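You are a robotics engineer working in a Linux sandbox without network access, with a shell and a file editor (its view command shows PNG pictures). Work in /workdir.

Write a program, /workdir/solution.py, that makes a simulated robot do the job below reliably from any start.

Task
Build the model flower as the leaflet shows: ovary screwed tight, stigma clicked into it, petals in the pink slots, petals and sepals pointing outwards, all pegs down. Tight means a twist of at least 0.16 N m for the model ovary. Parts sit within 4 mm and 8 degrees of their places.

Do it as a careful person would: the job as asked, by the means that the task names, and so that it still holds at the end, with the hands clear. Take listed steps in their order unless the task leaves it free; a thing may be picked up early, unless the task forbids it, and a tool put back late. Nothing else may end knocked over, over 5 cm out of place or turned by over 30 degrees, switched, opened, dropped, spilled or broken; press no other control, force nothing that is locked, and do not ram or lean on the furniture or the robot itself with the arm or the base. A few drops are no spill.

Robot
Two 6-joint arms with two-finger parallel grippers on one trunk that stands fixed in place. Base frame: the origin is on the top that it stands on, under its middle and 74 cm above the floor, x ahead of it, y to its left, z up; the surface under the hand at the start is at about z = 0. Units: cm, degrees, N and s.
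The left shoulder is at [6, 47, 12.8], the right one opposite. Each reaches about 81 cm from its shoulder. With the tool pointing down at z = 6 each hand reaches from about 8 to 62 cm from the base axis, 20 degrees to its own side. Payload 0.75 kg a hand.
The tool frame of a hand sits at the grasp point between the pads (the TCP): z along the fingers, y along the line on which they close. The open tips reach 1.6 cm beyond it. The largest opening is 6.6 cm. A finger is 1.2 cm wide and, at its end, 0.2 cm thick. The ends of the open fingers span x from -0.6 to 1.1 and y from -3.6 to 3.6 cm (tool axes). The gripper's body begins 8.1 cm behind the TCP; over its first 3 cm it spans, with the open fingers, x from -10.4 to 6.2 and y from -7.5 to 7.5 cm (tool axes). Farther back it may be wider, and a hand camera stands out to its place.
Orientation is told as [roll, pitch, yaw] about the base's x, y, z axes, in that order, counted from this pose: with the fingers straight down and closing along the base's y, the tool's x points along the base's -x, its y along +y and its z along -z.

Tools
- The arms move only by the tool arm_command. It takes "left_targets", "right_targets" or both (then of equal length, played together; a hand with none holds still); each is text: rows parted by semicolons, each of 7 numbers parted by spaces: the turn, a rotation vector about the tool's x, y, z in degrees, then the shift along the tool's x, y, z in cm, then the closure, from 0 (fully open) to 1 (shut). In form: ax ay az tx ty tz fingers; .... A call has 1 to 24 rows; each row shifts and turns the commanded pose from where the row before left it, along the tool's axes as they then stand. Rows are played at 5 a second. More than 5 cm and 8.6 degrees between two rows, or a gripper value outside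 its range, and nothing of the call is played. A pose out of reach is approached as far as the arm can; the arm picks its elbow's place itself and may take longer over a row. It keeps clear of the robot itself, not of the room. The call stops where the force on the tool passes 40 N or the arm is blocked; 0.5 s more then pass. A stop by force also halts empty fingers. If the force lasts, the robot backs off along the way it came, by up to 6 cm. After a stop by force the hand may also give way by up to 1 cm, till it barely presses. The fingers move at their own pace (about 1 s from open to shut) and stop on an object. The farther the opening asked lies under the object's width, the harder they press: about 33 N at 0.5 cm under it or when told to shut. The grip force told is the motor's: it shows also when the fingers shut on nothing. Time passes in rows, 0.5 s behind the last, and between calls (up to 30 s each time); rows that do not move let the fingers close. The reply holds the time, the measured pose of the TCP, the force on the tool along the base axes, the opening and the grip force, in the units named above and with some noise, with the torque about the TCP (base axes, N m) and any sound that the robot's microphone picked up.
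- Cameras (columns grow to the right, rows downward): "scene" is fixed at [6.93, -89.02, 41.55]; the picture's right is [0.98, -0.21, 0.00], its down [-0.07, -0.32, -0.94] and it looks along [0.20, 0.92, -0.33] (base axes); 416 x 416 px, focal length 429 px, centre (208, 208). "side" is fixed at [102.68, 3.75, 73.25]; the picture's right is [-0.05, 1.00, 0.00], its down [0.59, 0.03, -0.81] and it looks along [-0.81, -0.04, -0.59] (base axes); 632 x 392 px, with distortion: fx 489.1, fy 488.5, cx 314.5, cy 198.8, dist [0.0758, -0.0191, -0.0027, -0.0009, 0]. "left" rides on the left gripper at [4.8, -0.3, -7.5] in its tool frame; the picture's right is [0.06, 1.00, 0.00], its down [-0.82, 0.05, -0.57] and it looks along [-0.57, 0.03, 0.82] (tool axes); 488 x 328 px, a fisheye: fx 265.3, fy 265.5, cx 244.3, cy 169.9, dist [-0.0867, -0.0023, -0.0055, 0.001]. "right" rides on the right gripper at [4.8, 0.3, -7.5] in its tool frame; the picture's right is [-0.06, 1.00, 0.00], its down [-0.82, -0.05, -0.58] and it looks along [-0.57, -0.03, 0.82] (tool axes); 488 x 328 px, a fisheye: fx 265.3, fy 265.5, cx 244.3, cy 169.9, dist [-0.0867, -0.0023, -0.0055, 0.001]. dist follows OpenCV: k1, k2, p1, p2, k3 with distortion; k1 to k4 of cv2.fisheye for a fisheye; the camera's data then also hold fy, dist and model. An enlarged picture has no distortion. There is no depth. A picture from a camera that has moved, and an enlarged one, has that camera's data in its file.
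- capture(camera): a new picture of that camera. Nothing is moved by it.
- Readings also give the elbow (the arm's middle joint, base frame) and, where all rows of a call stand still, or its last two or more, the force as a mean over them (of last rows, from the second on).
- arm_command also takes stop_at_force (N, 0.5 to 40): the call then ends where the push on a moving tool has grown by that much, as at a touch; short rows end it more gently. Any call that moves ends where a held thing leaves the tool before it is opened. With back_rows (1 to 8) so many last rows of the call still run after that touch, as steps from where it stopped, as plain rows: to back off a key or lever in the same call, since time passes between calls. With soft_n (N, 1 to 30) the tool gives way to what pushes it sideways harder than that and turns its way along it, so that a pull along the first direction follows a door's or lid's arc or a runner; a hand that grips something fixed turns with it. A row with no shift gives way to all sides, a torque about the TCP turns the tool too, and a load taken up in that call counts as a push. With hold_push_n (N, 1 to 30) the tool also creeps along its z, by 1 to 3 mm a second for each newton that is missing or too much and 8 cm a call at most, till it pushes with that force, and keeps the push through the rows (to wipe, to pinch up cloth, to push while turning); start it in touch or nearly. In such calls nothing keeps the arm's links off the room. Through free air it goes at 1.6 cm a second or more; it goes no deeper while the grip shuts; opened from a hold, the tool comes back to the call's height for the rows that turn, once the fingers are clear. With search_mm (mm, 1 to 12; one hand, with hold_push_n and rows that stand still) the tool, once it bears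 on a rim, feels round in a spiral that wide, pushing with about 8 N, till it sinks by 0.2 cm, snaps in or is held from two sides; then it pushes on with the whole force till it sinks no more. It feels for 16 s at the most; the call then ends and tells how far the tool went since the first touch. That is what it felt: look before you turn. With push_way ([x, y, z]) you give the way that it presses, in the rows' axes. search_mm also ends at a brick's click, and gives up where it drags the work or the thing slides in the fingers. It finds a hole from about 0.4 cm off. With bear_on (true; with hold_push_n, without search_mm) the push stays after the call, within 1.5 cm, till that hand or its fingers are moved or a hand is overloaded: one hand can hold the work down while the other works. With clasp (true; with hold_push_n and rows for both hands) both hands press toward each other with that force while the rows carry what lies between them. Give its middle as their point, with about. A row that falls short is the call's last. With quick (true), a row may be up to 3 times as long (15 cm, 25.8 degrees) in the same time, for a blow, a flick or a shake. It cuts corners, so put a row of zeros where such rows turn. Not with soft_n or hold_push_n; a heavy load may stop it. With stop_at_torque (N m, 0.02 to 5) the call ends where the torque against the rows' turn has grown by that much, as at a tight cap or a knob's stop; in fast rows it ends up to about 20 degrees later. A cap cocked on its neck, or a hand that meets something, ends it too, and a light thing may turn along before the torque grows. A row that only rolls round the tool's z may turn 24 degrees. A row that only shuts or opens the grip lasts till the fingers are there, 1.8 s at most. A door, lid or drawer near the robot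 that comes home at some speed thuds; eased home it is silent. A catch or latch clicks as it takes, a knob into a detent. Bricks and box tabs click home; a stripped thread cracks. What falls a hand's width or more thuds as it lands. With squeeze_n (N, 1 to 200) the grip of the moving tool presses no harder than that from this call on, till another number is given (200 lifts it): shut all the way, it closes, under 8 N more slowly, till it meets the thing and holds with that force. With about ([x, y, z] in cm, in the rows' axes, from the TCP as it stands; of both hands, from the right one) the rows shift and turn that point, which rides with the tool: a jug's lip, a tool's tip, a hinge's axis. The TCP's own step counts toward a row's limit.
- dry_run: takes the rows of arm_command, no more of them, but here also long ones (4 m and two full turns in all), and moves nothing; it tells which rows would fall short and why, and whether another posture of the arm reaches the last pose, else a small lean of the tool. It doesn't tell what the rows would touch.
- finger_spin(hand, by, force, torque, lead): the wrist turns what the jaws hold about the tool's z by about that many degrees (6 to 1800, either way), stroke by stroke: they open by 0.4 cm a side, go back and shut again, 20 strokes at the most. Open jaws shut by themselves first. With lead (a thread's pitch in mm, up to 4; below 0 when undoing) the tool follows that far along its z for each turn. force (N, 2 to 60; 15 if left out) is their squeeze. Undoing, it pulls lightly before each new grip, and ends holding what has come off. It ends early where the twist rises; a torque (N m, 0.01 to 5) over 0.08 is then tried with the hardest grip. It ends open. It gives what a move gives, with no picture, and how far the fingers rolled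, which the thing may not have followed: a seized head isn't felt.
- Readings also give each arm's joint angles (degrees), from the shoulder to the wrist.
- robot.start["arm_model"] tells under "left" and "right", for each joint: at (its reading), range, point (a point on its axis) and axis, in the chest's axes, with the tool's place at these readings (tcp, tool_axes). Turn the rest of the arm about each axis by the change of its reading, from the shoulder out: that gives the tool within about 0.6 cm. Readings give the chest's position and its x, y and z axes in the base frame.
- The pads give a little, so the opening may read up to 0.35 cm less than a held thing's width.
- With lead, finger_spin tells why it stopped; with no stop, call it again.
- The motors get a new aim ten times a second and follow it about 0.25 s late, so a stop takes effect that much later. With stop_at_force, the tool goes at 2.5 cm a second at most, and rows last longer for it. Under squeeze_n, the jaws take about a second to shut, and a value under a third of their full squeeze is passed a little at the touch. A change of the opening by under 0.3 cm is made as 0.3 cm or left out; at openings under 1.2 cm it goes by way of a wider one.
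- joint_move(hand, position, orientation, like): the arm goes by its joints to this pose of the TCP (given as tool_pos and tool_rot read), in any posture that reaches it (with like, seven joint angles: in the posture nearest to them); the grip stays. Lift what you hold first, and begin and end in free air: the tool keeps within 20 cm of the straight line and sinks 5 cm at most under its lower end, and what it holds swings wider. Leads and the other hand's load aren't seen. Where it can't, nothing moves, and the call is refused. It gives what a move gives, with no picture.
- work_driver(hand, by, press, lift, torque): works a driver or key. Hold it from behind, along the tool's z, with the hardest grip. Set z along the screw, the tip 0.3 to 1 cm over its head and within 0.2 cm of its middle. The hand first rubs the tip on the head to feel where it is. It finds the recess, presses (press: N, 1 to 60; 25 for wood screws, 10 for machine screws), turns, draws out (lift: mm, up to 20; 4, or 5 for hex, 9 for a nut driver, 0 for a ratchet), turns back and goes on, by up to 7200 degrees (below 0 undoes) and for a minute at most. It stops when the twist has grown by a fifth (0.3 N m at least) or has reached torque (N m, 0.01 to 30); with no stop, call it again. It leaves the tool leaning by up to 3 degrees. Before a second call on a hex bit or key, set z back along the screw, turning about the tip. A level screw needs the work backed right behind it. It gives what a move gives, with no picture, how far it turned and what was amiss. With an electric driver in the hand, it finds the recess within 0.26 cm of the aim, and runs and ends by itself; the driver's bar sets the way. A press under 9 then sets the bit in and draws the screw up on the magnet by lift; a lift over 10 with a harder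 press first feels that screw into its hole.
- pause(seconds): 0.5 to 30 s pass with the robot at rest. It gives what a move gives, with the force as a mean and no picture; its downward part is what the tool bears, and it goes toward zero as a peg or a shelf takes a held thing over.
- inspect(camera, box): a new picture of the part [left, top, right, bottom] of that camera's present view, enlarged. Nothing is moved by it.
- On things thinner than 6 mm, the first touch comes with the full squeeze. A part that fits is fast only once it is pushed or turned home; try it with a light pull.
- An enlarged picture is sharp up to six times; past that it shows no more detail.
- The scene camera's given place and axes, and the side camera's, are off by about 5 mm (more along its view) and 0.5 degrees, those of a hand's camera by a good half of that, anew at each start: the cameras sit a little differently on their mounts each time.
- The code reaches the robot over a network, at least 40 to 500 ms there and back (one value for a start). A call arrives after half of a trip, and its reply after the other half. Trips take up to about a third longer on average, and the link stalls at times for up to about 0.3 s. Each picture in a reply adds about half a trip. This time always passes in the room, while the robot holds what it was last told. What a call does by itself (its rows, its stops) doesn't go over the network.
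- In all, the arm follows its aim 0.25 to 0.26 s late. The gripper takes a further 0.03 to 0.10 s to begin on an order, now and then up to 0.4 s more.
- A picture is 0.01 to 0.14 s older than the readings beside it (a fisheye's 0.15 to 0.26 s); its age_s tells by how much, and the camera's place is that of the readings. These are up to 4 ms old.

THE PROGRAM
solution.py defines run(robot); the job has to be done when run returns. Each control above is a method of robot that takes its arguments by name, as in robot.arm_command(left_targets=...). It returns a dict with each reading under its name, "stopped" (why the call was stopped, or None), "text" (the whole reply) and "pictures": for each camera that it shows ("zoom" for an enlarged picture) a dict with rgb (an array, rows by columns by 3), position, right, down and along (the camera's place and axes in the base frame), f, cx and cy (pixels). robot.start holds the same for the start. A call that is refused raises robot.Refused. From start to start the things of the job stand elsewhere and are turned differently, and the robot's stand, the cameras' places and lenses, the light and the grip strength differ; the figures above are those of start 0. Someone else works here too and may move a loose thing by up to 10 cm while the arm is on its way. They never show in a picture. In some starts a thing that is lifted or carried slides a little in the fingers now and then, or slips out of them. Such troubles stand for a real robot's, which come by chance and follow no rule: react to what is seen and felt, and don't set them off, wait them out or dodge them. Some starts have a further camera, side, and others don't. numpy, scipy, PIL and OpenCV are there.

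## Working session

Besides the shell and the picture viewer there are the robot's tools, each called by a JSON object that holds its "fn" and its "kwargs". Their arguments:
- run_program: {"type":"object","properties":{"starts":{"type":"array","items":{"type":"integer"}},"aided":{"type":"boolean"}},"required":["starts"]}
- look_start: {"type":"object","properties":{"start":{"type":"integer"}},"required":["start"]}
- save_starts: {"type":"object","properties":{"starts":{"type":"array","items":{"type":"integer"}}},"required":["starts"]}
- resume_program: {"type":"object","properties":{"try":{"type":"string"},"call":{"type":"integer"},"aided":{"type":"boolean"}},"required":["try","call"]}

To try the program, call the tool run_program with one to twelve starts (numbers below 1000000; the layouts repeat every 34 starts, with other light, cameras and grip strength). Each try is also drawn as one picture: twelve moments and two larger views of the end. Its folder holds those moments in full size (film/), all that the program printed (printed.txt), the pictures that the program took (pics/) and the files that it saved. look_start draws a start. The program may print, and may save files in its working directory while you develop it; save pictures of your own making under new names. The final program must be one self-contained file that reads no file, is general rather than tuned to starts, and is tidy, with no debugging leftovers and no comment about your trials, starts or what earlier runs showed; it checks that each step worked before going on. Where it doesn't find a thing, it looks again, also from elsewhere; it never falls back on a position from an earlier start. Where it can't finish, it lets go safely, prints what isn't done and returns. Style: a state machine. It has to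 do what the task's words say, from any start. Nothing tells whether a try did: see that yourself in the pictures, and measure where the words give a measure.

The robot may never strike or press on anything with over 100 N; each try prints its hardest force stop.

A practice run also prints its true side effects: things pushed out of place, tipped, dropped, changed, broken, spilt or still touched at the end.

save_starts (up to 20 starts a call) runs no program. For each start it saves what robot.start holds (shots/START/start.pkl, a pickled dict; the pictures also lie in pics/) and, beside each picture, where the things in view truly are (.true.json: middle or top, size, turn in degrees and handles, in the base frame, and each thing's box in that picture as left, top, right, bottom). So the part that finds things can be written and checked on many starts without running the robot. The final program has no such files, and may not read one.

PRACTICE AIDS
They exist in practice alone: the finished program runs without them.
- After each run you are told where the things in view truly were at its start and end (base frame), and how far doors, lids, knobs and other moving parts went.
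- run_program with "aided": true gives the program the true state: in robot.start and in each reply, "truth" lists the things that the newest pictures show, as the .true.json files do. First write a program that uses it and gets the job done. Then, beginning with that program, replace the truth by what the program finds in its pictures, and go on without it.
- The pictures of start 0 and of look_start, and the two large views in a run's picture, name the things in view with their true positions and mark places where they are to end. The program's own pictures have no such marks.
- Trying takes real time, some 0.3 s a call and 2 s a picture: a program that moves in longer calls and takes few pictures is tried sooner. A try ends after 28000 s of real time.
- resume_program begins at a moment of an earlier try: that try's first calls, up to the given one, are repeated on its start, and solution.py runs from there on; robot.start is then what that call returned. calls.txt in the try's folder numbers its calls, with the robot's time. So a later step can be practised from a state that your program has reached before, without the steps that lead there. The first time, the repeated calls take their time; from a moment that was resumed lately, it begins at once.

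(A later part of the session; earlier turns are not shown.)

```bash
cd /workdir; cat src/h_job.py | tail -n +331
```

```text
            self.let_go(grasp.width)
            return self.choose
        part.failures.pop()
        self.held = shift(PAD) @ twist(error) @ shift(-PAD) @ inv(grasp.tool)
        self.inspected = False
        scene.loose.remove(part)
        arm.line(shift(3 * EZ) @ arm.tool, 1.5)
        return self.carry

    def carry(self):
        """Makes sure of the held part and decides where it goes."""
        arm, plan, kind = self.arm, self.plan, self.plan.part.kind
        if not self.holding():
            return self.lost
        self.sight_held(arm.zoom(apply(arm.tool @ self.held, kind.coarse), 1.0), 0.5)
        return self.lay_down if plan.seat is None else self.insert

    def lost(self):
        """The part has left the hand, or hangs in it by the wrong end and is set free where it came from."""
        print("lost a", self.plan.part.kind.name)
        self.arm.grip(0)
        if self.arm.opening > 0.15:
            self.travel(within_reach(self.arm, shift(2.5 * EZ) @ self.plan.pick.tool))
            self.let_go(self.plan.pick.grasp.width)
        self.held = None
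        return self.survey

    def lay_down(self):
        """Lays the held part on the table: at the planned spot, else at another, else where it came from."""
        scene, arm, part = self.scene, self.arm, self.plan.part
        room, kind, width = Room(scene), part.kind, self.plan.pick.grasp.width
        hold = Move(0, arm, Grasp(inv(self.held), width))
        move = Move() if self.plan.spot is None else plan_reach(room, moves_at(kind, self.plan.spot, [hold]))
        if move.cost >= NEVER:
            planner = Planner(scene, kind)
            spot = planner.relay(part, [hold], planner.prospects()).spot
            move = move if spot is None else plan_reach(room, moves_at(kind, spot, [hold]))
        self.plan.approaches += 1
        tool = move.tool if move.cost < NEVER and self.plan.approaches < 3 else shift(0.8 * EZ) @ self.plan.pick.tool
        self.travel(within_reach(arm, shift(3 * EZ) @ tool))
        if not self.holding():
            return self.lost
        arm.line(shift(0.3 * EZ) @ tool, 1.5)
        arm.trim(shift(-0.1 * EZ) @ tool, apply(self.held, kind.shape.centre), (0.6, 0.15, 3.0), 2)
        part.pose = scene.settled(kind, arm.tool @ self.held)
        self.let_go(width)
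        scene.loose.append(part)
        return self.choose

    def seat_move(self):
        """The move that fits the held part: into the planned seat if that is about as good as any, else the best."""
        room, kind = Room(self.scene), self.plan.part.kind
        grasp = Grasp(inv(self.held), self.plan.pick.grasp.width)
        options = [(plan_seat(room, kind, seat, self.arm, grasp), seat) for seat in self.scene.free_seats(kind)]
        move, self.plan.seat = min(options, key=lambda option: option[0].cost - 8 * (option[1] is self.plan.seat))
        return move

    def above(self, q):
        """Joint angles that lift the held part from where it is at q to above the flower."""
        lowest = apply(self.arm.chain.forward(q) @ self.held, self.plan.part.kind.coarse)[:, 2].min()
        return self.arm.lifted(q, self.scene.top() + 1.8 - lowest)

    def has_shifted(self, stand, held):
        """Whether the stand or the held part is too far from this pose for the planned move."""
        return ((np.array(gap(stand, self.scene.stand)) > (1.2, 8)).any()
                or (self.plan.part.kind.apart(held, self.held) > (0.6, 7)).any())

    def insert(self):
        """Takes the held part over the flower, and checks where that stands and how the part is held."""
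        scene, plan, arm = self.scene, self.plan, self.plan.pick.arm
        self.use(arm)
        move, stand, held = self.seat_move(), scene.stand, self.held
        plan.approaches += 1
        if move.cost >= NEVER or plan.misses >= len(NUDGES) or plan.approaches > 12:
            return self.give_back
        hover, held_seen, stand_seen = self.above(arm.solve(move.tool)), False, False
        for swing in (0, 7, -7):
            self.travel(hover + swing * WAIST)
            if not self.holding():
                return self.lost
            view = self.view_flower()
            held_seen |= self.sight_held(view, 0.25)
            stand_seen |= self.sight_stand(view, 0.7)
            if held_seen and stand_seen:
                break
        if not (held_seen and (stand_seen or self.find_stand())):
            return self.give_back
        if self.has_shifted(stand, held):
            return self.insert
        if not stand_seen:
            self.use(arm)
            self.travel(hover)
        plan.place = scene.stand @ inv(stand) @ move.tool @ held
        return self.align

    def give_back(self):
        """The part can't be fitted as it is held, so it is laid down to be taken anew."""
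        self.use(self.plan.pick.arm)
        self.plan.part.failures.append(self.plan.pick)
        self.plan.seat, self.plan.spot, self.plan.approaches = None, None, 0
        return self.lay_down

    def entry(self):
        """Joint angles with the held part's foot just above its seat.

        From there the shoulder alone takes the part straight down, without jerks from other joints.
        """
        arm, kind = self.arm, self.plan.part.kind
        place = self.scene.stand @ self.plan.seat
        if kind.is_round:
            place = frame(place[:3, 2], self.plan.place[:3, 0], place[:3, 3])
        tool, (ahead, aside) = place @ inv(self.held), NUDGES[self.plan.misses]
        nudge = ahead * np.cross(EZ, tool[:3, 1]) + aside * tool[:3, 1]
        middle = arm.chain.inverse(shift(0.7 * kind.depth * EZ + nudge) @ tool)
        if middle is None:
            raise Stopped("out of reach")
        return arm.lifted(middle, 0.3 * kind.depth + HOVER)

    def align(self):
        """Brings the part's foot right over its seat by what the hand's camera sees."""
        scene, arm, kind = self.scene, self.arm, self.plan.part.kind
        stand, held, entry = scene.stand, self.held, self.entry()
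        arm.follow([self.above(entry), arm.lifted(entry, 0.4)], 3.0)
        for _ in range(4):
            if not self.holding():
                return self.lost
            points = np.vstack([apply(scene.stand, MARKS.vertices), apply(arm.tool @ self.held, kind.coarse)])
            view = arm.zoom(points, 1.2)
            self.sight_held(view, 0.25)
            self.sight_stand(view, 0.3)
            if self.has_shifted(stand, held):
                return self.withdraw
            goal, foot = arm.chain.forward(self.entry()), apply(self.held, kind.foot)
            away = np.linalg.norm(arm.miss(arm.joints, goal, foot)[:2])
            if arm.trim(goal, foot, (0.08, 0.3, 1.8)) and away < 0.5:
                break
        return self.seat

    def withdraw(self):
        """Lifts the held part clear of the flower, for a new approach."""
        self.arm.follow([self.above(self.arm.joints)], 2.0, False)
        return self.insert

    def seat(self):
        """Lowers the part and bears on it lightly. It is in its seat if it stops at the seat's depth."""
        scene, arm, part, kind = self.scene, self.arm, self.plan.part, self.plan.part.kind

        def height():
            return apply(inv(scene.stand) @ arm.tool @ self.held, kind.foot)[2] - apply(self.plan.seat, kind.foot)[2]

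        arm.heard = ""
        arm.lower(height() + 0.45)
        if height() < kind.depth - 0.3:
            arm.push(3)
            arm.relax()
        print(kind.name, "seated", round(height(), 2))
        if not -0.45 < height() < 0.7:
            self.plan.misses += 1
            return self.withdraw
        part.pose = self.plan.seat
        scene.fitted.append(part)
        self.tight &= kind.name != "ovary"
        self.clicked &= kind.name != "stigma"
        self.let_go(self.plan.pick.grasp.width)
        return self.verify

    def verify(self):
        """Looks whether the part that was just let go sits right; in doubt, the whole flower is looked over."""
        return self.choose if self.sight_fitted(self.plan.part, [self.watch_flower()]) else self.inspect

    # States: making the ovary and the stigma fast

    def regrip(self, part, height, opening, squeeze, share=0.0):
        """Takes a new grip, from above, on a part in the middle of the flower.

        The grip is taken at a share of the way round the part. Gives the rest of that way, or None without a grip;
        it runs a little lower, so that the hand follows a thread and doesn't lift the stand.
        """
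        self.arm.grip(max(opening, self.arm.opening))
        if self.sight_fitted(part, [self.watch_flower()]) is False:
            return None
        arm, path = plan_stroke(self.arms_in_turn(), self.scene.stand[:3, 3] + height * EZ)
        path = path[int(share * len(path)):]
        tool = arm.chain.forward(path[0])
        self.use(arm)
        arm.set_opening(opening)
        if gap(arm.tool, tool)[0] > 1.5:
            self.travel(within_reach(arm, shift(5 * EZ) @ tool))
            arm.line(tool, 2.0)
        else:
            self.travel(path[0])
        arm.trim(tool, PAD[2] * EZ, (0.1, 0.25, 1.5), 4)
        arm.grip(0, squeeze_n=squeeze)
        return [arm.lifted(q, -0.35) for q in path[1:]] if arm.opening > 0.5 else None

    def screw(self):
        """Turns the ovary by one stroke, in a grip so light that it slips before the stand would turn."""
        path = self.regrip(self.scene.fitted_one("ovary"), 1.55, 5.8, 12)
        if path is None or self.visits["screw"] >= 40:
            self.let_go(3.6)
            return self.inspect
        try:
            self.arm.follow(path, 9.0 if len(path) > 100 else 5.0, False, 0, stop_at_torque=0.1)
        except Stopped:
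            return self.tighten
        if self.arm.torque > np.median(self.drags) + 0.12:
            return self.tighten
        self.drags.append(self.arm.torque)
        return self.screw

    def tighten(self):
        """Turns the ovary in small steps and a firm grip until the twist, friction aside, is well over the one asked."""
        twists = []
        for q in (self.regrip(self.scene.fitted_one("ovary"), 1.55, 5.8, 22) or [])[:12]:
            self.arm.follow([q], 3.0, False, 0)
            twists.append(self.arm.torque - np.median(self.drags))
            print("twist", round(twists[-1], 2), np.round(self.drags, 2))
            if twists[-1] > 2 * TIGHT or sum(twist > 1.25 * TIGHT for twist in twists) == 4:
                self.tight = True
                self.let_go(3.6)
                return self.choose
        return self.screw

    def press(self):
        """Pushes the stigma down, with the fingertips over its collar, until it clicks or bears a light pull."""
        stigma = self.scene.fitted_one("stigma")
        self.clicked = "snap" in self.arm.heard or "click" in self.arm.heard
        if self.clicked:
            return self.choose
        if self.regrip(stigma, 6.2, 3.2, 200, 0.5) is None:
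            self.let_go(1.8)
            return self.inspect
        arm = self.arm
        for _ in range(16):
            arm.push(2)
            self.clicked = "snap" in arm.heard or "click" in arm.heard
            print("push", arm.reply[arm.hand + "_wrist_force"], (arm.tool[:3, 3] - self.scene.stand[:3, 3]).round(2), arm.opening)
            if self.clicked or arm.reply[arm.hand + "_wrist_force"][2] > 36:
                break
        arm.relax()
        if not self.clicked:
            level = arm.tool[2, 3]
            arm.lower(-0.7)
            self.clicked = arm.tool[2, 3] < level + 0.3
            arm.lower(0.7)
        self.let_go(2.0, shift([0, 0, -6.5]))
        return self.choose

    # States: trouble and the end

    def recover(self):
        """Gets the hand free after an interrupted move."""
        arm = min(self.arms_in_turn(), key=lambda arm: arm.sure)
        start = arm.tool
        if not self.is_loaded(arm):
            arm.grip(arm.opening + 1.2)
            start = start @ shift([0, 0, -1.5])
        path = [q for q in (arm.chain.inverse(start), arm.solve(shift(4 * EZ) @ start)) if q is not None]
        arm.follow(path if len(path) == 2 else [*path, arm.lifted(arm.joints, 4)], 2.0, free=False)
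        if not self.calibrated:
            return self.calibrate
        if self.held is None:
            return self.choose
        self.use(self.plan.pick.arm)
        self.plan.misses += 1
        return self.carry

    def finish(self):
        """Lets go of whatever is still held, moves the hands clear and tells what isn't done."""
        chores = [self.lay_down] if self.held is not None else []
        for chore in chores + [lambda arm=arm: self.park(arm) for arm in self.arms_in_turn()]:
            try:
                chore()
            except (Stopped, self.robot.Refused) as trouble:
                print("interrupted:", trouble)
        undone = [f"{len(self.scene.free_seats(kind))} {kind.name} not fitted"
                  for kind in KINDS.values() if self.scene.free_seats(kind)]
        undone += ["ovary not tight"] * (not self.tight) + ["stigma not clicked in"] * (not self.clicked)
        print("not done: " + ", ".join(undone) if undone else "the flower is built")
        return None


def run(robot):
    Job(robot).run()
```

```bash
cd /workdir; cat src/f_scene.py src/c_parts.py
```

```text
# ---------------------------------------------------------------- kinds of parts and ways to hold them

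PAD = np.array([0.35, 0, 1.2])
SLACK, RELEASE = 0.55, 0.35  # room between each finger and a part on the way to it, and on letting go
GRAZE = 0.25  # the tips may come this much nearer to what lies under them than to other things


class Grasp:
    """The tool's pose in a part's axes, and the width of the part between the fingers."""

    def __init__(self, tool, width, cost=0.0):
        self.tool, self.width, self.cost = tool, width, cost
        self.wide = min(6.6, width + 3.2)

    def fits(self, cloud):
        """Whether the fingers can shut without meeting another piece of the part."""
        x, y, z = apply(inv(self.tool), cloud).T
        x0, x1, inner, outer = (np.interp(z, FINGER[:, 0], column) for column in FINGER.T[1:])
        beside = np.abs(y) - self.width / 2
        return not ((z < TIP[2] + 0.1) & (x > x0 - 0.1) & (x < x1 + 0.1)
                    & (beside > inner + 0.08) & (beside < outer + SLACK + 0.1)).any()


class Kind:
    """One kind of part.

    holds: rows of azimuths, leans toward the camera's side, point of contact, width and cost of its grasps.
    rests: directions of the part that point up when it lies still, the handiest first.
    depth: how far it sinks into its seat. squeeze: the hardest grip that it gets, in N.
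    Round parts are the same at any turn about their axis.
    """

    def __init__(self, name, shape, tints, grain, seats, depth, holds, rests, squeeze=200, is_round=False):
        self.name, self.shape, self.seats, self.depth, self.is_round = name, shape, seats, depth, is_round
        self.rests, self.squeeze = unit(rests), squeeze
        self.looks = Looks([shape], tints, [EZ, *rests], range(0, 360, 15), grain)
        self.cloud, self.coarse = shape.cloud(0.25), shape.cloud(0.9)
        self.foot = shape.vertices[:, 2].min() * EZ
        self.spins = [turn([0, 0, angle]) for angle in (range(0, 360, 15) if is_round else [0])]
        grasps = [Grasp(pose(rot_z(around) @ rot_y(-lean) @ FINGERS_DOWN, contact) @ shift(-PAD), width,
                        cost + min(1, (lean / 70) ** 2))
                  for arounds, leans, contact, width, cost in holds for around in arounds for lean in leans]
        self.grasps = [grasp for grasp in grasps if grasp.fits(self.cloud)]

    def tidy(self, T):
        """Turns a round part about its axis so that its x axis points up, or ahead if it stands."""
        return frame(T[:3, 2], EZ if abs(T[2, 2]) < 0.9 else EX, T[:3, 3]) if self.is_round else T

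    def apart(self, A, B):
        """Distance and angle between two poses of a part."""
        distance = np.linalg.norm(apply(A, self.shape.centre) - apply(B, self.shape.centre))
        return np.array([distance, angle_between(A[:3, 2], B[:3, 2]) if self.is_round else gap(A, B)[1]])

    def sits(self, T, seat):
        """Whether a part at this pose is in that seat. The ovary stands higher until it is screwed down."""
        distance, angle = self.apart(T, seat)
        return distance < (0.7 if self.name == "ovary" else 0.42) and angle < 7.5


LEANS = range(-50, 61, 10)
ASIDE = (-105, -90, -75, 75, 90, 105)
UNDER = range(120, 241, 20)
KINDS = {kind.name: kind for kind in [
    Kind("ovary", OVARY, ["lime"], 0.35, [np.eye(4)], 1.3,
         [([0], [*LEANS, *ASIDE, -135, -120, 120, 135, 180], (0, 0, 1.3), 3.6, 0)],
         [EZ, EX, -EZ], is_round=True),
    Kind("sepal", SEPAL, ["leaf"], 0.35, SEPAL_SEATS, 1.35,
         [([0, 180], LEANS, (-0.1, 0, 1.05), 1.4, 0), ([90, 270], LEANS, (0, 0, 1.35), 1.6, 0.5),
          ([0, 180], [*ASIDE, *UNDER], (-0.1, 0, 0.6), 1.4, 0), ([90, 270], [*ASIDE, *UNDER], (0, 0, -0.85), 1.0, 0),
          ([90, 270], ASIDE, (0, 0, 1.6), 1.6, 1)],
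         [(-0.336, 0, 0.942), (0.247, 0.969, 0), (0.247, -0.969, 0), EX, (-0.207, 0, -0.978),
          (0.169, 0.932, 0.32), (0.169, -0.932, 0.32)]),
    Kind("petal", PETAL, ["pink"], 0.55, PETAL_SEATS, 1.35,
         [([0, 180], LEANS, (-0.2, 0, 1.05), 1.4, 0), ([90, 270], LEANS, (0, 0, 1.85), 1.6, 2.5),
          ([0, 180], [*ASIDE, *UNDER], (-0.2, 0, 0.6), 1.4, 0), ([90, 270], [*ASIDE, *UNDER], (0, 0, -0.85), 1.0, 0)],
         [(-0.509, 0, 0.861), (0.426, 0.905, 0), (0.426, -0.905, 0), (0.231, 0, -0.973),
          (-0.488, 0.318, 0.813), (-0.488, -0.318, 0.813), (-0.3, 0, 0.95)], squeeze=16),
    Kind("stigma", STIGMA, ["orange", "lime"], 0.3, [shift([0, 0, 4.3])], 1.15,
         [([0], [*LEANS, *ASIDE], (0, 0, 4.35), 1.82, 0)], [(0.999, 0, -0.04)], is_round=True),
    Kind("stamen", STAMEN, ["yellow", "cream"], 0.3, STAMEN_SEATS, 1.35,
         [([0], [*LEANS, *ASIDE], (0, 0, 6.65), 1.3, 0)], [(0.999, 0, -0.03)], is_round=True)]}
BOARD_LOOKS = Looks([BOARD], ["wood"], [EZ], range(-24, 25, 3), 0.8, level=True)


class Part:
    """A part and its pose: in the room while it is loose, in the disc's axes once it is fitted."""

    def __init__(self, kind, T):
        self.kind, self.pose, self.failures, self.moves = kind, T, [], 0

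    def bad_luck(self, hold):
        """Cost of trying a hold that is like those that have failed on this part."""
        return sum(0.3 + 3 * (failed.arm is hold.arm) * math.exp(-(gap(failed.grasp.tool, hold.grasp.tool)[1] / 15) ** 2)
                   for failed in self.failures)

    @property
    def centre(self):
        return apply(self.pose, self.kind.shape.centre)


# ---------------------------------------------------------------- the scene and the room for the hand

class HandCloud:
    """Points on the hand; pads is the room that each of them wants round it."""

    def __init__(self, near, far, body):
        parts = []
        for side in (1, -1):
            finger = Shape([([[(x1, side * yi, z), (x0, side * yi, z), (x0, side * yo, z), (x1, side * yo, z)]
                              for z, x0, x1, yi, yo in FINGER], "dark")])
            fine, coarse = finger.cloud(near), finger.cloud(far)
            parts.append((np.vstack([fine[fine[:, 2] > -1], coarse[coarse[:, 2] <= -1]]), side, 0))
        for x0, x1, y, z0, z1 in HAND_BOXES:
            parts.append((Shape([(box_rings(x0, x1, -y, y, z0, z1), "dark")]).cloud(body), 0, 0.25 * body))
        self.points = np.vstack([points for points, _, _ in parts])
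        self.sides = np.concatenate([np.full(len(points), side) for points, side, _ in parts])
        self.pads = np.concatenate([pad + 0.035 * (TIP[2] - points[:, 2]) for points, _, pad in parts])

    def at(self, opening):
        return self.points + np.outer(self.sides * opening / 2, EY)


FINE_HAND, COARSE_HAND = HandCloud(0.35, 0.8, 2.4), HandCloud(1.0, 2.0, 3.6)


class Scene:
    """What is known of the things on the table."""

    def __init__(self, arms):
        self.arms, self.stand, self.leaflet = arms, None, None
        self.boards, self.loose, self.fitted = [], [], []

    def free_seats(self, kind):
        taken = [part.pose[:3, 3] for part in self.fitted if part.kind is kind]
        return [seat for seat in kind.seats if all(np.linalg.norm(seat[:3, 3] - p) > 1 for p in taken)]

    def missing(self, kind):
        return len(kind.seats) - sum(part.kind is kind for part in self.loose + self.fitted)

    def fitted_one(self, name):
        return next((part for part in self.fitted if part.kind.name == name), None)

    def adopt(self, kind, T):
        """Notes a part that was found at this pose, as fitted if that is one of the free seats."""
        seat = next((seat for seat in self.free_seats(kind) if kind.sits(T, self.stand @ seat)), None)
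        if seat is None:
            self.loose.append(Part(kind, self.settled(kind, T)))
        else:
            self.fitted.append(Part(kind, seat))

    def flower(self, without=None):
        """The fitted parts as posed shapes in the disc's axes."""
        return [(part.kind.shape, part.pose) for part in self.fitted if part is not without]

    def things(self, without=None):
        """The posed shapes that may hide something."""
        return [*((shape, self.stand) for shape in (DISC, MARKS, FOOT)), *((BOARD, T) for T in self.boards),
                *((shape, self.stand @ T) for shape, T in self.flower(without)),
                *((part.kind.shape, part.pose) for part in self.loose if part is not without)]

    def top(self):
        """The height of the flower as it is now."""
        return DISC_LEVEL + max([1.3, *(apply(T, shape.vertices)[:, 2].max() for shape, T in self.flower())])

    def solids(self, points):
        """Distance from the table, the boards, the leaflet, the stand and the robot's bases; below 0 inside."""
        found = points[:, 2]
        boxes = [(T, (11.5, 13, BOARD_LEVEL)) for T in (T @ shift(-BOARD_LEVEL * EZ) for T in self.boards)]
        if self.leaflet is not None:
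            boxes.append((self.leaflet @ LEAFLET_TILT @ shift([0.5, 0, 15]), (0.7, 21.3, 15.5)))
        for T, half in boxes:
            beyond = np.abs(apply(inv(T), points)) - half
            found = np.minimum(found, np.linalg.norm(np.maximum(beyond, 0), axis=1) + np.minimum(beyond.max(1), 0))
        drums = [(np.zeros(2), 5.6, -9, 99)]
        for arm in self.arms:
            drums += [(arm.chain.shoulder[:2], 10.7, -9, 9.0), (arm.chain.shoulder[:2], 6.5, -9, 32)]
        if self.stand is not None:
            drums += [(self.stand[:2, 3], 7.1, DISC_LEVEL - 2, DISC_LEVEL), (self.stand[:2, 3], 7.5, -9, 2.2),
                      (self.stand[:2, 3], 1.2, -9, DISC_LEVEL)]
        for (x, y), radius, low, high in drums:
            aside = np.hypot(points[:, 0] - x, points[:, 1] - y) - radius
            above = np.abs(points[:, 2] - (low + high) / 2) - (high - low) / 2
            distance = np.hypot(np.maximum(aside, 0), np.maximum(above, 0)) + np.minimum(np.maximum(aside, above), 0)
            found = np.minimum(found, distance)
        return found

    def search(self, kind, views, without=None):
        """A search for parts that distrusts poses in which they would reach into something solid."""
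        def oddness(T):
            return 0 if T[2, 2] > 0.97 else 0.3 * max(0, -self.solids(apply(T, kind.coarse)).min() - 0.5)

        return Search(kind.looks, views, self.things(without), oddness)

    def settled(self, kind, T):
        """A measured pose, moved up or down onto what the part rests on."""
        for board in self.boards:
            x, y, z = apply(inv(board), T[:3, 3])
            if abs(x) < 10.8 and abs(y) < 12.3 and abs(z) < 0.7 and T[2, 2] > 0.97:
                return kind.tidy(shift(-z * EZ) @ T)
        rises = np.arange(0, 0.71, 0.05)
        sunk = [max(0, -self.solids(apply(T, kind.cloud) + rise * EZ).min()) + 0.6 * rise for rise in rises]
        return kind.tidy(shift(rises[np.argmin(sunk)] * EZ) @ T)


class Room:
    """The free room in a scene, leaving one part out."""

    def __init__(self, scene, without=None):
        self.scene = scene
        clouds = [apply(part.pose, part.kind.cloud) for part in scene.loose if part is not without]
        clouds += [apply(scene.stand @ part.pose, part.kind.cloud) for part in scene.fitted if part is not without]
        self.tree = cKDTree(np.vstack([[(0, 0, -9)], *clouds]), balanced_tree=False)

    def parts(self, points, limit=2.5):
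        return np.minimum(self.tree.query(points, distance_upper_bound=limit)[0], limit)

    def around(self, points, limit=2.5):
        return np.minimum(self.parts(points, limit), self.scene.solids(points))

    def for_hand(self, *stages):
        """The least room round the hand at some stages, each a pose of the tool and an opening."""
        points = np.vstack([apply(tool, FINE_HAND.at(opening)) for tool, opening in stages])
        room = np.minimum(self.parts(points), self.scene.solids(points + GRAZE * EZ))
        return (room.reshape(len(stages), -1) - FINE_HAND.pads).min()

    def along(self, arm, path, load):
        """How much more room there is along a path of joint angles than is wanted; less is wanted at its ends."""
        steps = np.vstack([np.linspace(a, b, int(np.abs(b - a)[:3].max() / 2 + np.abs(b - a).max() / 12) + 2)
                           for a, b in zip(path, path[1:])])
        body = np.vstack([COARSE_HAND.at(arm.opening), load])
        points = np.array([apply(arm.chain.forward(q), body) for q in steps])
        from_ends = np.minimum(*(np.linalg.norm(points - points[k], axis=2) for k in (0, -1)))
        room = self.around(points.reshape(-1, 3), 3.5).reshape(from_ends.shape)
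        other = next(other for other in self.scene.arms if other is not arm)
        _, wrist, tool = other.chain.links(other.joints)
        for point, radius in ((wrist, 5), (apply(tool, [-2, 0, -10]), 9), (tool[:3, 3], 4)):
            room = np.minimum(room, np.linalg.norm(points - point, axis=2) - radius)
        wanted = np.minimum(3.0, 0.8 * np.minimum(room[0], room[-1]) + 0.2 * from_ends)
        return (room - wanted).min()

    def route(self, arm, goal, load=np.zeros((0, 3))):
        """Joint angles that lead to the goal, over the things in the way."""
        options = []
        for level in (0, 12, 17, 22, 26, 30, 35):
            ends = [raised(arm, q, load, level) for q in (arm.joints, goal)]
            path = [q for q in ends if q is not None] + [goal]
            options.append((self.along(arm, [arm.joints, *path], load), path))
            if options[-1][0] >= 0:
                break
        return max(options, key=lambda option: option[0])[1]


def raised(arm, q, load, level):
    """Joint angles that lift the hand and its load to this level, or None if they are above it."""
    T = arm.chain.forward(q)
    rise = level - apply(T, np.vstack([COARSE_HAND.points, load]))[:, 2].min()
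    return within_reach(arm, shift(rise * EZ) @ T) if rise > 1 else None


def within_reach(arm, T):
    """Joint angles for this pose, with the hand leaning out as far as it takes to get there."""
    outward = unit((T[:3, 3] - arm.chain.shoulder) * [1, 1, 0])
    for lean in (0, 6, 12, 20, 30, 45):
        q = arm.solve(pose(rot(lean * np.cross(outward, EZ)) @ T[:3, :3], T[:3, 3]))
        if q is not None:
            return q
    return None


# ---------------------------------------------------------------- the things of the job

BLOCK = square_rings([(0, 0.8, 0.7), (1.8, 0.8, 0.7), (2.0, 0.6, 0.5)])
PEG = square_rings([(-1.35, 0.38, 0.23), (-1.18, 0.5, 0.35), (0.1, 0.5, 0.35)])
SEPAL_BLADE = blade_rings([
    (0.6, 0.35, 0.63, 0.06), (1.2, 0.36, 1.06, 0.19), (1.9, 0.39, 1.38, 0.32), (2.6, 0.44, 1.54, 0.40),
    (3.3, 0.49, 1.51, 0.38), (4.0, 0.55, 1.30, 0.28), (4.7, 0.62, 0.93, 0.14), (5.3, 0.68, 0.53, 0.04),
    (5.86, 0.74, 0.13, 0)], 0.3)
PETAL_BLADE = blade_rings([
    (0.6, 1.05, 0.61, 0), (1.5, 1.23, 1.42, 0.07), (2.5, 1.53, 2.09, 0.19), (3.5, 1.91, 2.64, 0.32),
    (4.5, 2.35, 3.02, 0.41), (5.4, 2.75, 3.14, 0.43), (6.3, 3.12, 2.90, 0.36), (7.0, 3.35, 2.32, 0.23),
    (7.6, 3.5, 1.39, 0.09), (8.0, 3.56, 0.72, 0.01), (8.48, 3.59, 0.04, 0)], 0.3)
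SEPAL = Shape([(BLOCK, "leaf"), (PEG, "leaf"), (SEPAL_BLADE, "leaf")])
PETAL = Shape([(BLOCK, "pink"), (PEG, "pink"), (PETAL_BLADE, "pink")])
OVARY = Shape([(round_rings([(0, 1.8), (2.1, 1.8), (2.89, 1.31), (2.9, 0.86), (4.3, 0.86)]), "lime")])
STIGMA = Shape([
    (round_rings([(-1.15, 0.17), (-1.03, 0.255), (0, 0.255), (0, 0.75), (0.05, 0.75), (0.88, 0.43), (3.5, 0.43)], 14),
     "lime"),
    (round_rings([(3.48, 0.54), (3.76, 0.91), (4.69, 0.91), (4.97, 0.66)], 14), "orange")])
STAMEN = Shape([
    (round_rings([(-1.35, 0.15), (-1.2, 0.25), (0, 0.25), (0, 0.51), (0.39, 0.51), (0.96, 0.3), (5.42, 0.3)], 14),
     "cream"),
    (round_rings([(5.4, 0.43), (5.61, 0.65), (7.13, 0.65), (7.38, 0.42)], 14), "yellow")])

DISC_LEVEL = 11.2
BOARD_LEVEL = 1.8
SPOKES = [turn([0, 0, 72 * k]) for k in range(5)]
STAMEN_SEATS = [spoke @ shift([3.35, 0, 0]) for spoke in SPOKES]
SEPAL_SEATS = [spoke @ shift([5.7, 0, 0]) for spoke in SPOKES]
PETAL_SEATS = [spoke @ turn([0, 0, 36]) @ shift([5.075, 0, 0]) for spoke in SPOKES]
MARKS = Shape([(apply(seat, round_rings([(0, 0.7), (0.004, 0.7)], 14)), "yellow") for seat in STAMEN_SEATS]
              + [(apply(seat, square_rings([(0, 0.97, 0.817), (0.004, 0.97, 0.817)])), "pink")
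                 for seat in PETAL_SEATS])
DISC = Shape([(round_rings([(-2, 7.1), (0, 7.1)], 48), "green")])
FOOT = Shape([(round_rings([(-DISC_LEVEL, 7.5), (-9, 7.5), (-9, 1.2), (-2, 1.2)], 24), "green")])
BOARD = Shape([(square_rings([(-BOARD_LEVEL, 11.5, 13), (0, 11.5, 13)]), "wood")])
LEAFLET_TILT = turn([0, 31, 0])
LEAFLET = Shape([([apply(LEAFLET_TILT, [(0, y, 0), (0.3, y, 0), (0.3, y, 29.7), (0, y, 29.7)])
                   for y in np.linspace(-21.1, 21.1, 8)], "paper")])

# Cross sections of a finger in the tool's axes: z, least x, most x, inner y and outer y, from half the opening.
FINGER = np.array([(-8.1, -2.5, 2.9, 0.8, 2.6), (-7.0, -2.5, 2.9, 0.8, 2.6), (-5.6, -2.66, 2.9, 0.79, 2.6),
                   (-4.2, -2.36, 1.97, 0.61, 2.64), (-1.5, -1.33, 1.42, 0.31, 1.51), (1.6, -0.15, 0.85, 0, 0.13)])
FINGERS = {side: Shape([([[(x1, side * yi, z), (x0, side * yi, z), (x0, side * yo, z), (x1, side * yo, z)]
                          for z, x0, x1, yi, yo in FINGER[1:]], "dark")]) for side in (1, -1)}
TIP = np.array([0.35, 0, 1.6])
# Boxes round the rail, the camera, the housing and the wrist: least x, most x, half y, least z, most z.
HAND_BOXES = np.array([(-2.8, 2.9, 7.5, -11.2, -8.1), (2.5, 6.4, 1.5, -11, -7.0), (-11.5, -2.5, 3.7, -15.5, -8.1),
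                       (-3.8, 3.8, 4.0, -25, -11)])


def fingers_at(tool, opening):
    return [(shape, tool @ shift([0, side * opening / 2, 0])) for side, shape in FINGERS.items()]
```

```bash
cd /workdir; cat src/d_vision.py
```

```text
# ---------------------------------------------------------------- pictures

def step(x, width):
    return 0.5 + 0.5 * np.tanh(x / width)


MAT_CHROMA = np.array([-0.19, -0.08])
TINTS = {
    "green": lambda u, v, light: step(-0.48 - 0.6 * u - v, 0.06) * step(-0.17 + 0.2 * v - u, 0.03),
    "leaf": lambda u, v, light: step(-0.48 - 0.6 * u - v, 0.06) * step(-0.02 + 0.1 * v - u, 0.04),
    "lime": lambda u, v, light: step(-0.36 - v, 0.06) * step(u + 0.18 - 0.2 * v, 0.03) * step(0.02 - u, 0.04),
    "pink": lambda u, v, light: step(u - 0.17, 0.05) * step(v + 0.12 - 0.15 * u, 0.04),
    "orange": lambda u, v, light: step(u - 0.45, 0.05) * step(-0.38 - v, 0.06),
    "yellow": lambda u, v, light: step(-0.68 - v, 0.08) * step(u + 0.02, 0.04) * step(0.48 - u, 0.05),
    "cream": lambda u, v, light: step(u + 0.08, 0.03) * step(0.14 - u, 0.03) * step(v + 0.28, 0.05),
    "wood": lambda u, v, light: step(u - 0.08, 0.04) * step(0.48 - u, 0.05) * step(-0.15 - v, 0.04)
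    * step(v + 0.65, 0.06),
    "paper": lambda u, v, light: step(u + 0.11, 0.02) * step(0.1 - u, 0.03) * step(v + 0.14, 0.03)
    * step(light - 62, 6),
    "dark": lambda u, v, light: step(u + 0.14, 0.03) * step(0.16 - u, 0.04) * step(v + 0.16, 0.04)
    * step(85 - light, 10),
}


def chroma(rgb):
    logs = np.log(rgb + 6)
    return logs[..., 0] - logs[..., 1], logs[..., 2] - logs[..., 1]


def lens_matrix(picture):
    return np.array([[picture["f"], 0, picture["cx"] - 0.5], [0, picture["fy"], picture["cy"] - 0.5], [0, 0, 1]])


def straightened(picture, f=340, width=900, height=560):
    """A fisheye picture as a pinhole camera would have taken it."""
    pinhole = dict(f=f, fy=f, cx=width / 2, cy=height / 2)
    maps = cv2.fisheye.initUndistortRectifyMap(lens_matrix(picture), np.array(picture["dist"]), np.eye(3),
                                               lens_matrix(pinhole), (width, height), cv2.CV_32FC1)
    return dict(pinhole, rgb=cv2.remap(picture["rgb"], *maps, cv2.INTER_CUBIC))


def sample(image, px):
    return cv2.remap(image, np.ascontiguousarray(px, np.float32), None, cv2.INTER_LINEAR)


class View:
    """A pinhole picture, the place of its camera, and the fingers that stand in its way."""

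    def __init__(self, picture, place, cast, blockers=()):
        self.f, self.middle = picture["f"], np.array([picture["cx"], picture["cy"]]) - 0.5
        self.place, self.cast, self.blockers = place, cast, list(blockers)
        self.image = cv2.GaussianBlur(picture["rgb"].astype(np.float32), (0, 0), 0.9)
        self.size = np.array(self.image.shape[1::-1])
        self.masks = {}

    def tint(self, name):
        if name not in self.masks:
            u, v = chroma(self.image)
            self.masks[name] = TINTS[name](u - self.cast[0], v - self.cast[1], self.image[..., 1]).astype(np.float32)
        return self.masks[name]

    def mat_cast(self):
        """How far the commonest colour on the table, which is the mat's, lies from its usual one."""
        px = self.project(grid(np.arange(4, 46, 0.7), np.arange(-52, 52, 0.7), [0]).reshape(-1, 3))
        cols, rows = px[self.inside(px)].astype(int).T
        colours = self.image[rows, cols][~self.silhouette(self.blockers, 10)[rows, cols]]
        casts = np.column_stack(chroma(colours[colours.sum(1) > 60])) - MAT_CHROMA
        casts = casts[np.linalg.norm(casts, axis=1) < 0.36]
        if len(casts) < 100:
            return self.cast
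        tree = cKDTree(casts)
        peak = casts[tree.query_ball_point(casts, 0.04, return_length=True).argmax()]
        return np.median(casts[tree.query_ball_point(peak, 0.08)], axis=0)

    def pixels(self, local):
        return self.middle + self.f * local[..., :2] / np.maximum(local[..., 2:], 0.3)

    def project(self, pts):
        return self.pixels(apply(inv(self.place), pts))

    def scale(self, point):
        """Pixels to a centimetre at this point."""
        return self.f / max(3.0, apply(inv(self.place), point)[2])

    def inside(self, px, margin=2):
        return ((px >= margin) & (px < self.size - 1 - margin)).all(-1)

    def triangles(self, things):
        """Pixels and depths of the corners of the faces that the posed shapes turn to the camera."""
        found = [np.zeros((0, 3, 3))]
        for shape, T in things:
            local = inv(self.place) @ T
            corners = apply(local, shape.vertices)[shape.faces[shape.facing(inv(local)[:3, 3])]]
            found.append(corners[corners[..., 2].min(1) > 0.3])
        corners = np.vstack(found)
        return self.pixels(corners), corners[..., 2]

    def silhouette(self, things, grow=0):
        mask = np.zeros(self.image.shape[:2], np.uint8)
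        for corners in np.round(self.triangles(things)[0] * 8).astype(np.int32):
            cv2.fillConvexPoly(mask, corners, 1, shift=3)
        return cv2.dilate(mask, np.ones((2 * grow + 1, 2 * grow + 1), np.uint8)) > 0


def nearest_face(px, corners, depths):
    """Depth of the nearest of the triangles at each pixel, or a large number."""
    close = ((corners.max(1) > px.min(0, initial=1e9)) & (corners.min(1) < px.max(0, initial=-1e9))).all(1)
    a, b, c = corners[close].transpose(1, 0, 2)
    depths = depths[close]
    area = (b - a)[:, 0] * (c - a)[:, 1] - (b - a)[:, 1] * (c - a)[:, 0]
    area = np.where(np.abs(area) < 1e-6, 1e-6, area)
    dx, dy = px[:, :1] - a[:, 0], px[:, 1:] - a[:, 1]
    s = (dx * (c - a)[:, 1] - dy * (c - a)[:, 0]) / area
    t = (dy * (b - a)[:, 0] - dx * (b - a)[:, 1]) / area
    near = (1 - s - t) / depths[:, 0] + s / depths[:, 1] + t / depths[:, 2]
    return 1 / np.where((s >= 0) & (t >= 0) & (s + t <= 1), near, 1e-3).max(1, initial=1e-3)


class Outline:
    """Points on the visible edges of a shape, with their outward directions in the picture."""

    def __init__(self, view, shape, T, hiding, count=160, creases=False):
        local = inv(view.place) @ T
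        px = view.pixels(apply(local, shape.vertices))
        front = shape.facing(inv(local)[:3, 3])[shape.edge_faces]
        rim = front[:, 0] != front[:, 1]
        chosen = np.flatnonzero(rim | (creases & shape.crease & front.all(1)))
        if not len(chosen):
            chosen = np.arange(len(shape.edges))
        a, b = shape.edges[chosen].T
        lengths = np.minimum(np.linalg.norm(px[b] - px[a], axis=1), 600) + 1e-6
        ends = np.cumsum(lengths)
        at = (np.arange(count) + 0.5) * ends[-1] / count
        k = np.searchsorted(ends, at)
        part, edge, a, b = 1 - (ends[k] - at) / lengths[k], chosen[k], a[k], b[k]
        points = shape.vertices[a] + part[:, None] * (shape.vertices[b] - shape.vertices[a])
        seen = apply(local, points)
        spots = view.pixels(seen)
        normals = unit(px[b] - px[a])[:, ::-1] * [1, -1]
        apex = px[shape.edge_apex[edge, np.where(front[edge, 0], 0, 1)]]
        normals *= np.where(((apex - px[a]) * normals).sum(1) > 0, -1, 1)[:, None]
        behind = nearest_face(spots + normals * np.where(rim[edge], 1.5, 0)[:, None], *view.triangles([(shape, T)]))
        outer = behind > 500
        keep = outer | (behind > seen[:, 2] + np.where(rim[edge], 0.25, -0.03))
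        self.whole = outer.sum()
        keep &= view.inside(spots, 4) & (seen[:, 2] > 2)
        margin = normals * (1.5 + 0.06 * view.f / np.maximum(seen[:, 2:], 2))
        for side in (margin, -margin):
            keep[keep] = nearest_face((spots + side)[keep], *hiding) > seen[keep, 2] - 0.3
        self.points, self.spots, self.normals, self.outer = points[keep], spots[keep], normals[keep], outer[keep]
        self.tints = np.array(shape.tints)[shape.edge_loft[edge[keep]]]


def find_edges(view, spots, normals, tints, reach, outer=True):
    """Offset along each normal to the likeliest border of the tint, and how clear that border is (0 to 1)."""
    half = int(reach) + 4
    along = np.arange(-half, half + 1)
    lines = spots[:, None] + along[None, :, None] * normals[:, None]
    colours = sample(view.image, lines)
    own = np.zeros(lines.shape[:2], np.float32)
    for name in set(tints):
        own[tints == name] = sample(view.tint(name), lines[tints == name])
    slope = np.linalg.norm(colours[:, 2:] - colours[:, :-2], axis=2)
    contrast = slope / (colours[:, 1:-1].mean(2) + 25)
    here, before, after = slope[:, 3:-3], slope[:, 2:-4], slope[:, 4:-2]
    inner, outside = np.maximum(own[:, 1:-7], own[:, 2:-6]), np.minimum(own[:, 7:-1], own[:, 6:-2])
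    apart = np.where(np.reshape(outer, (-1, 1)), 1 - 0.6 * outside, 0.6)
    clear = np.tanh(np.maximum(contrast[:, 3:-3] - 0.025, 0) / 0.13) * inner * apart
    clear *= (here >= before) & (here > after)
    best = (clear * np.exp(-0.5 * (along[4:-4] / max(reach * 0.75, 1.5)) ** 2)).argmax(1)
    rows = np.arange(len(spots))
    bend = np.minimum(before - 2 * here + after, -1e-3)[rows, best]
    return along[4:-4][best] + np.clip(0.5 * (before - after)[rows, best] / bend, -0.5, 0.5), clear[rows, best]


def edge_jacobian(view, T, points, normals):
    """Change of each point's pixel along its normal with a small twist of the thing, in the thing's axes."""
    local = inv(view.place) @ T
    seen = apply(local, points)
    grad = np.column_stack([normals, -(normals * seen[:, :2]).sum(1) / seen[:, 2]]) * (view.f / seen[:, 2:])
    grad = grad @ local[:3, :3]
    return np.hstack([grad, np.cross(points, grad) * math.pi / 180])


class Fit:
    """The pose of a rigid group of shapes that best suits the edges in some views.

    reach: how far off the guess may be, in cm. doubt: the guess's spread along and about the axes of the pivot.
    others: posed shapes that may hide this one. riders: the like, but carried by it and posed in its axes.
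    play: how far the views may disagree with each other, in cm.
    The result has the share of the outline that is visible (seen) and the share of that on edges (quality).
    Its merit also counts the edges within the outline, which tell a part from its mirror image.
    """

    def __init__(self, shapes, guess, views, reach, doubt=(1, 1, 1, 20, 20, 20), others=(), riders=(), play=0.0,
                 pivot=np.eye(4), steps=9):
        self.shapes, self.views, self.pose, self.riders, self.pivot = shapes, views, guess, riders, pivot
        self.hiding = [view.triangles([*others, *view.blockers]) for view in views]
        self.slips = np.zeros((len(views), 2))
        prior = np.diag(1 / np.concatenate([doubt, np.full(self.slips.size, play + 1e-4)]) ** 2)
        for k in range(steps):
            H, g = self.measure(reach * (0.04 / reach) ** (max(0, k - 1) / (steps - 2)))
            state = np.concatenate([untwist(inv(guess @ pivot) @ self.pose @ pivot), self.slips.ravel()])
            change = np.linalg.solve(H + prior, g - prior @ state)
            self.pose = self.pose @ pivot @ twist(change[:6]) @ inv(pivot)
            self.slips += change[6:].reshape(-1, 2)
        self.measure(0.04)

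    def measure(self, reach):
        """Normal equations from the edges within reach of the outline."""
        size = 6 + self.slips.size
        H, g, hits, visible, whole = np.zeros((size, size)), np.zeros(size), np.zeros(2), np.zeros(2), 0
        self.tally = collections.defaultdict(list)
        riders = [(shape, self.pose @ T) for shape, T in self.riders]
        hiding = [[np.vstack(pair) for pair in zip(fixed, view.triangles(riders))]
                  for fixed, view in zip(self.hiding, self.views)]
        for (i, view), shape in itertools.product(enumerate(self.views), self.shapes):
            scale = view.scale(apply(self.pose, shape.centre))
            pixels = max(2.0, reach * scale)
            outline = Outline(view, shape, self.pose, hiding[i], creases=reach < 0.15)
            whole += outline.whole
            if len(outline.spots) < 4:
                continue
            spots = outline.spots + self.slips[i] * scale
            offsets, clear = find_edges(view, spots, outline.normals, outline.tints, pixels, outline.outer)
            J = np.zeros((len(spots), size))
            J[:, :6] = edge_jacobian(view, self.pose @ self.pivot, apply(inv(self.pivot), outline.points),
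                                     outline.normals)
            J[:, 6 + 2 * i:8 + 2 * i] = outline.normals * scale
            weights = 0.4 * clear / (max(0.7, pixels / 3) ** 2 + offsets ** 2)
            H += J.T @ (J * weights[:, None])
            g += J.T @ (weights * offsets)
            on_edge = (clear > 0.08) & (np.abs(offsets) < 1 + 0.02 * scale)
            hits += np.bincount(outline.outer, on_edge, 2)
            visible += np.bincount(outline.outer, minlength=2)
            for tint, hit in zip(outline.tints[outline.outer], on_edge[outline.outer]):
                self.tally[tint].append(hit)
        detail, self.quality = hits / np.maximum(visible, 20)
        self.merit, self.seen = self.quality + 0.4 * detail, visible[1] / max(whole, 1)
        return H, g

    def trust(self, *tints):
        """The quality of the whole or of the pieces with these tints, whichever is less."""
        hits = [hit for tint in tints for hit in self.tally[tint]]
        return min(self.quality, sum(hits) / max(len(hits), 20))


class Looks:
    """What a kind of thing looks like, and the ways in which it usually lies.

    tints: the first is the one to look for. ups: directions of the thing that may point up.
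    grain: the step of the search in cm. level: the thing stands level at a known height, and may carry riders.
    """

    def __init__(self, shapes, tints, ups, yaws, grain, level=False, riders=()):
        self.shapes, self.grain, self.level, self.riders, self.patches = shapes, grain, level, riders, {}
        pieces = [*((shape, np.eye(4)) for shape in shapes), *riders]
        for tint in tints:
            points, normals = [], []
            for shape, T in pieces:
                if tint in shape.tints:
                    spots, faces = shape.surface(150 // len(tints) * (3 if level and shape in shapes else 1), tint)
                    kept = shape.normals[faces, 2] > (0.8 if level else -2)
                    points.append(apply(T, spots[kept]))
                    normals.append(shape.normals[faces[kept]] @ T[:3, :3].T)
            self.patches[tint] = np.vstack(points), np.vstack(normals)
        points = self.patches[tints[0]][0]
        self.anchor = points.mean(0)
        self.size = np.linalg.norm(points - self.anchor, axis=1).mean()
        self.usual = self.turns(ups, yaws)

    @staticmethod
    def turns(ups, yaws):
        return np.array([rot_z(yaw) @ frame(up, EX + 0.01 * EY)[:3, :3].T for up in ups for yaw in yaws])


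class Search:
    """Finds things of one kind that the views show and that are not among the known posed shapes.

    oddness: gives for a pose how much less its fit is to be trusted.
    """

    def __init__(self, looks, views, known, oddness=lambda T: 0):
        self.looks, self.views, self.known, self.oddness = looks, views, list(known), oddness
        self.evidence = []
        for view in views:
            free = ~view.silhouette(view.blockers, 4) & (view.image.sum(2) > 10)
            self.evidence.append({tint: (2 * view.tint(tint) - 1) * free for tint in looks.patches})
        backdrops = (BOARD,) if "leaf" in looks.patches else (BOARD, DISC, FOOT)
        self.explain([(shape, T) for shape, T in known if shape not in backdrops])

    def explain(self, things):
        for view, maps in zip(self.views, self.evidence):
            covered = view.silhouette(things, 2)
            for values in maps.values():
                values[covered] = 0

    def finds(self, space, turns, tries=12):
        """Yields a fit for each find; space is a grid of the points where the thing may be."""
        space = space.reshape(len(space), -1, 3)
        spots = [view.project(space) for view in self.views]
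        untried = np.ones(space.shape[:2], np.float32)
        for _ in range(tries):
            votes = 0
            for view, maps, px in zip(self.views, self.evidence, spots):
                blur = min(0.3 * self.looks.size, 0.6) * view.scale(space.mean((0, 1)))
                vote = sample(cv2.GaussianBlur(next(iter(maps.values())), (0, 0), blur), px)
                votes = votes + np.minimum(vote, 1.5 * vote)
            votes *= untried
            if votes.max() < min(1.0, 0.3 * len(self.views)):
                return
            likely = space[votes > 0.35 * votes.max()]
            seed = peak = space[np.unravel_index(votes.argmax(), votes.shape)]
            for _ in range(6):
                seed = likely[np.linalg.norm(likely - seed, axis=1) < 1.5 * self.looks.size].mean(0)
            fit = self.fit_at(seed, turns)
            untried[np.linalg.norm(space - peak, axis=2) < 0.7 * self.looks.size] = 0
            if fit.quality > (0.62 if self.looks.level else 0.55):
                things = [(shape, fit.pose) for shape in self.looks.shapes]
                self.known += things
                self.explain(things)
                yield fit

    def guesses(self, seed, turns):
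        """Poses near the seed that cover most of the thing's tints, the best first."""
        looks = self.looks
        steps = np.arange(-4, 5) * looks.grain
        offsets = grid(steps, steps, [0] if looks.level else steps).reshape(-1, 3)
        places = seed + offsets[np.linalg.norm(offsets, axis=1) < 4.3 * looks.grain]
        scores = np.zeros((len(turns), len(places)))
        for view, maps in zip(self.views, self.evidence):
            centres = view.project(places).astype(np.float32)[:, None]
            toward = unit(view.place[:3, 3] - seed)
            for tint, (points, normals) in looks.patches.items():
                values = cv2.GaussianBlur(maps[tint], (0, 0), 0.3 * looks.grain * view.scale(seed))
                for k, R in enumerate(turns):
                    areas = normals @ (toward @ R)
                    spots = view.project(seed + (points - looks.anchor)[areas > 0] @ R.T) - view.project(seed)
                    scores[k] += sample(values, centres + spots.astype(np.float32)) @ areas[areas > 0]
        return [pose(turns[k], places[scores[k].argmax()] - turns[k] @ looks.anchor)
                for k in np.argsort(-scores.max(1))]

    def fit_at(self, seed, turns, count=8):
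        views = [view for view in self.views if view.inside(view.project(seed), 8)]
        doubt = (2, 2, 1, 4, 4, 10) if self.looks.level else (1, 1, 1, 20, 20, 20)
        fits, starts = [], []
        for guess in self.guesses(seed, turns):
            if all(gap(guess, other)[1] > 22 for other in starts):
                starts.append(guess)
                fits.append(Fit(self.looks.shapes, guess, views, 1.5 * self.looks.grain, doubt, self.known,
                                self.looks.riders, 0.25 if len(views) > 1 else 0))
                if len(fits) == count or self.looks.level and fits[-1].quality > 0.9:
                    break
        return max(fits, key=lambda fit: fit.merit - self.oddness(fit.pose))


def find_leaflet(views):
    """Pose of the middle of the leaflet's foot, where mat and paper meet; None if it is not seen."""
    corner, cell = np.array([30, -50, 0]), 0.25
    ground = corner + cell * grid(np.arange(180), np.arange(400), [0])[:, :, 0]
    paper = 0
    for view in views:
        free = ~view.silhouette(view.blockers, 8) & (view.image.sum(2) > 10)
        paper = paper + sample((2 * view.tint("paper") - 1) * free, view.project(ground))
    places = grid(np.arange(42, 62, 0.5), np.arange(-18, 19, 1.5), [0]).reshape(-1, 3)
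    probes = grid([0.6, -0.6], np.arange(-20, 21, 2), [0]).reshape(2, -1, 3)
    options = []
    for yaw in range(-20, 21, 2):
        beyond, before = (sample(np.clip(paper, -1, 1), ((places[:, None] + row - corner) / cell)[..., 1::-1])
                          for row in probes @ rot_z(yaw).T)
        scores = (beyond - before).mean(1)
        options.append((scores.max(), pose(rot_z(yaw), places[scores.argmax()])))
    score, foot = max(options, key=lambda option: option[0])
    return Fit([LEAFLET], foot, views, 2.5, (1, 2, 0.05, 0.1, 0.1, 3), play=0.25).pose if score > 0.8 else None
```

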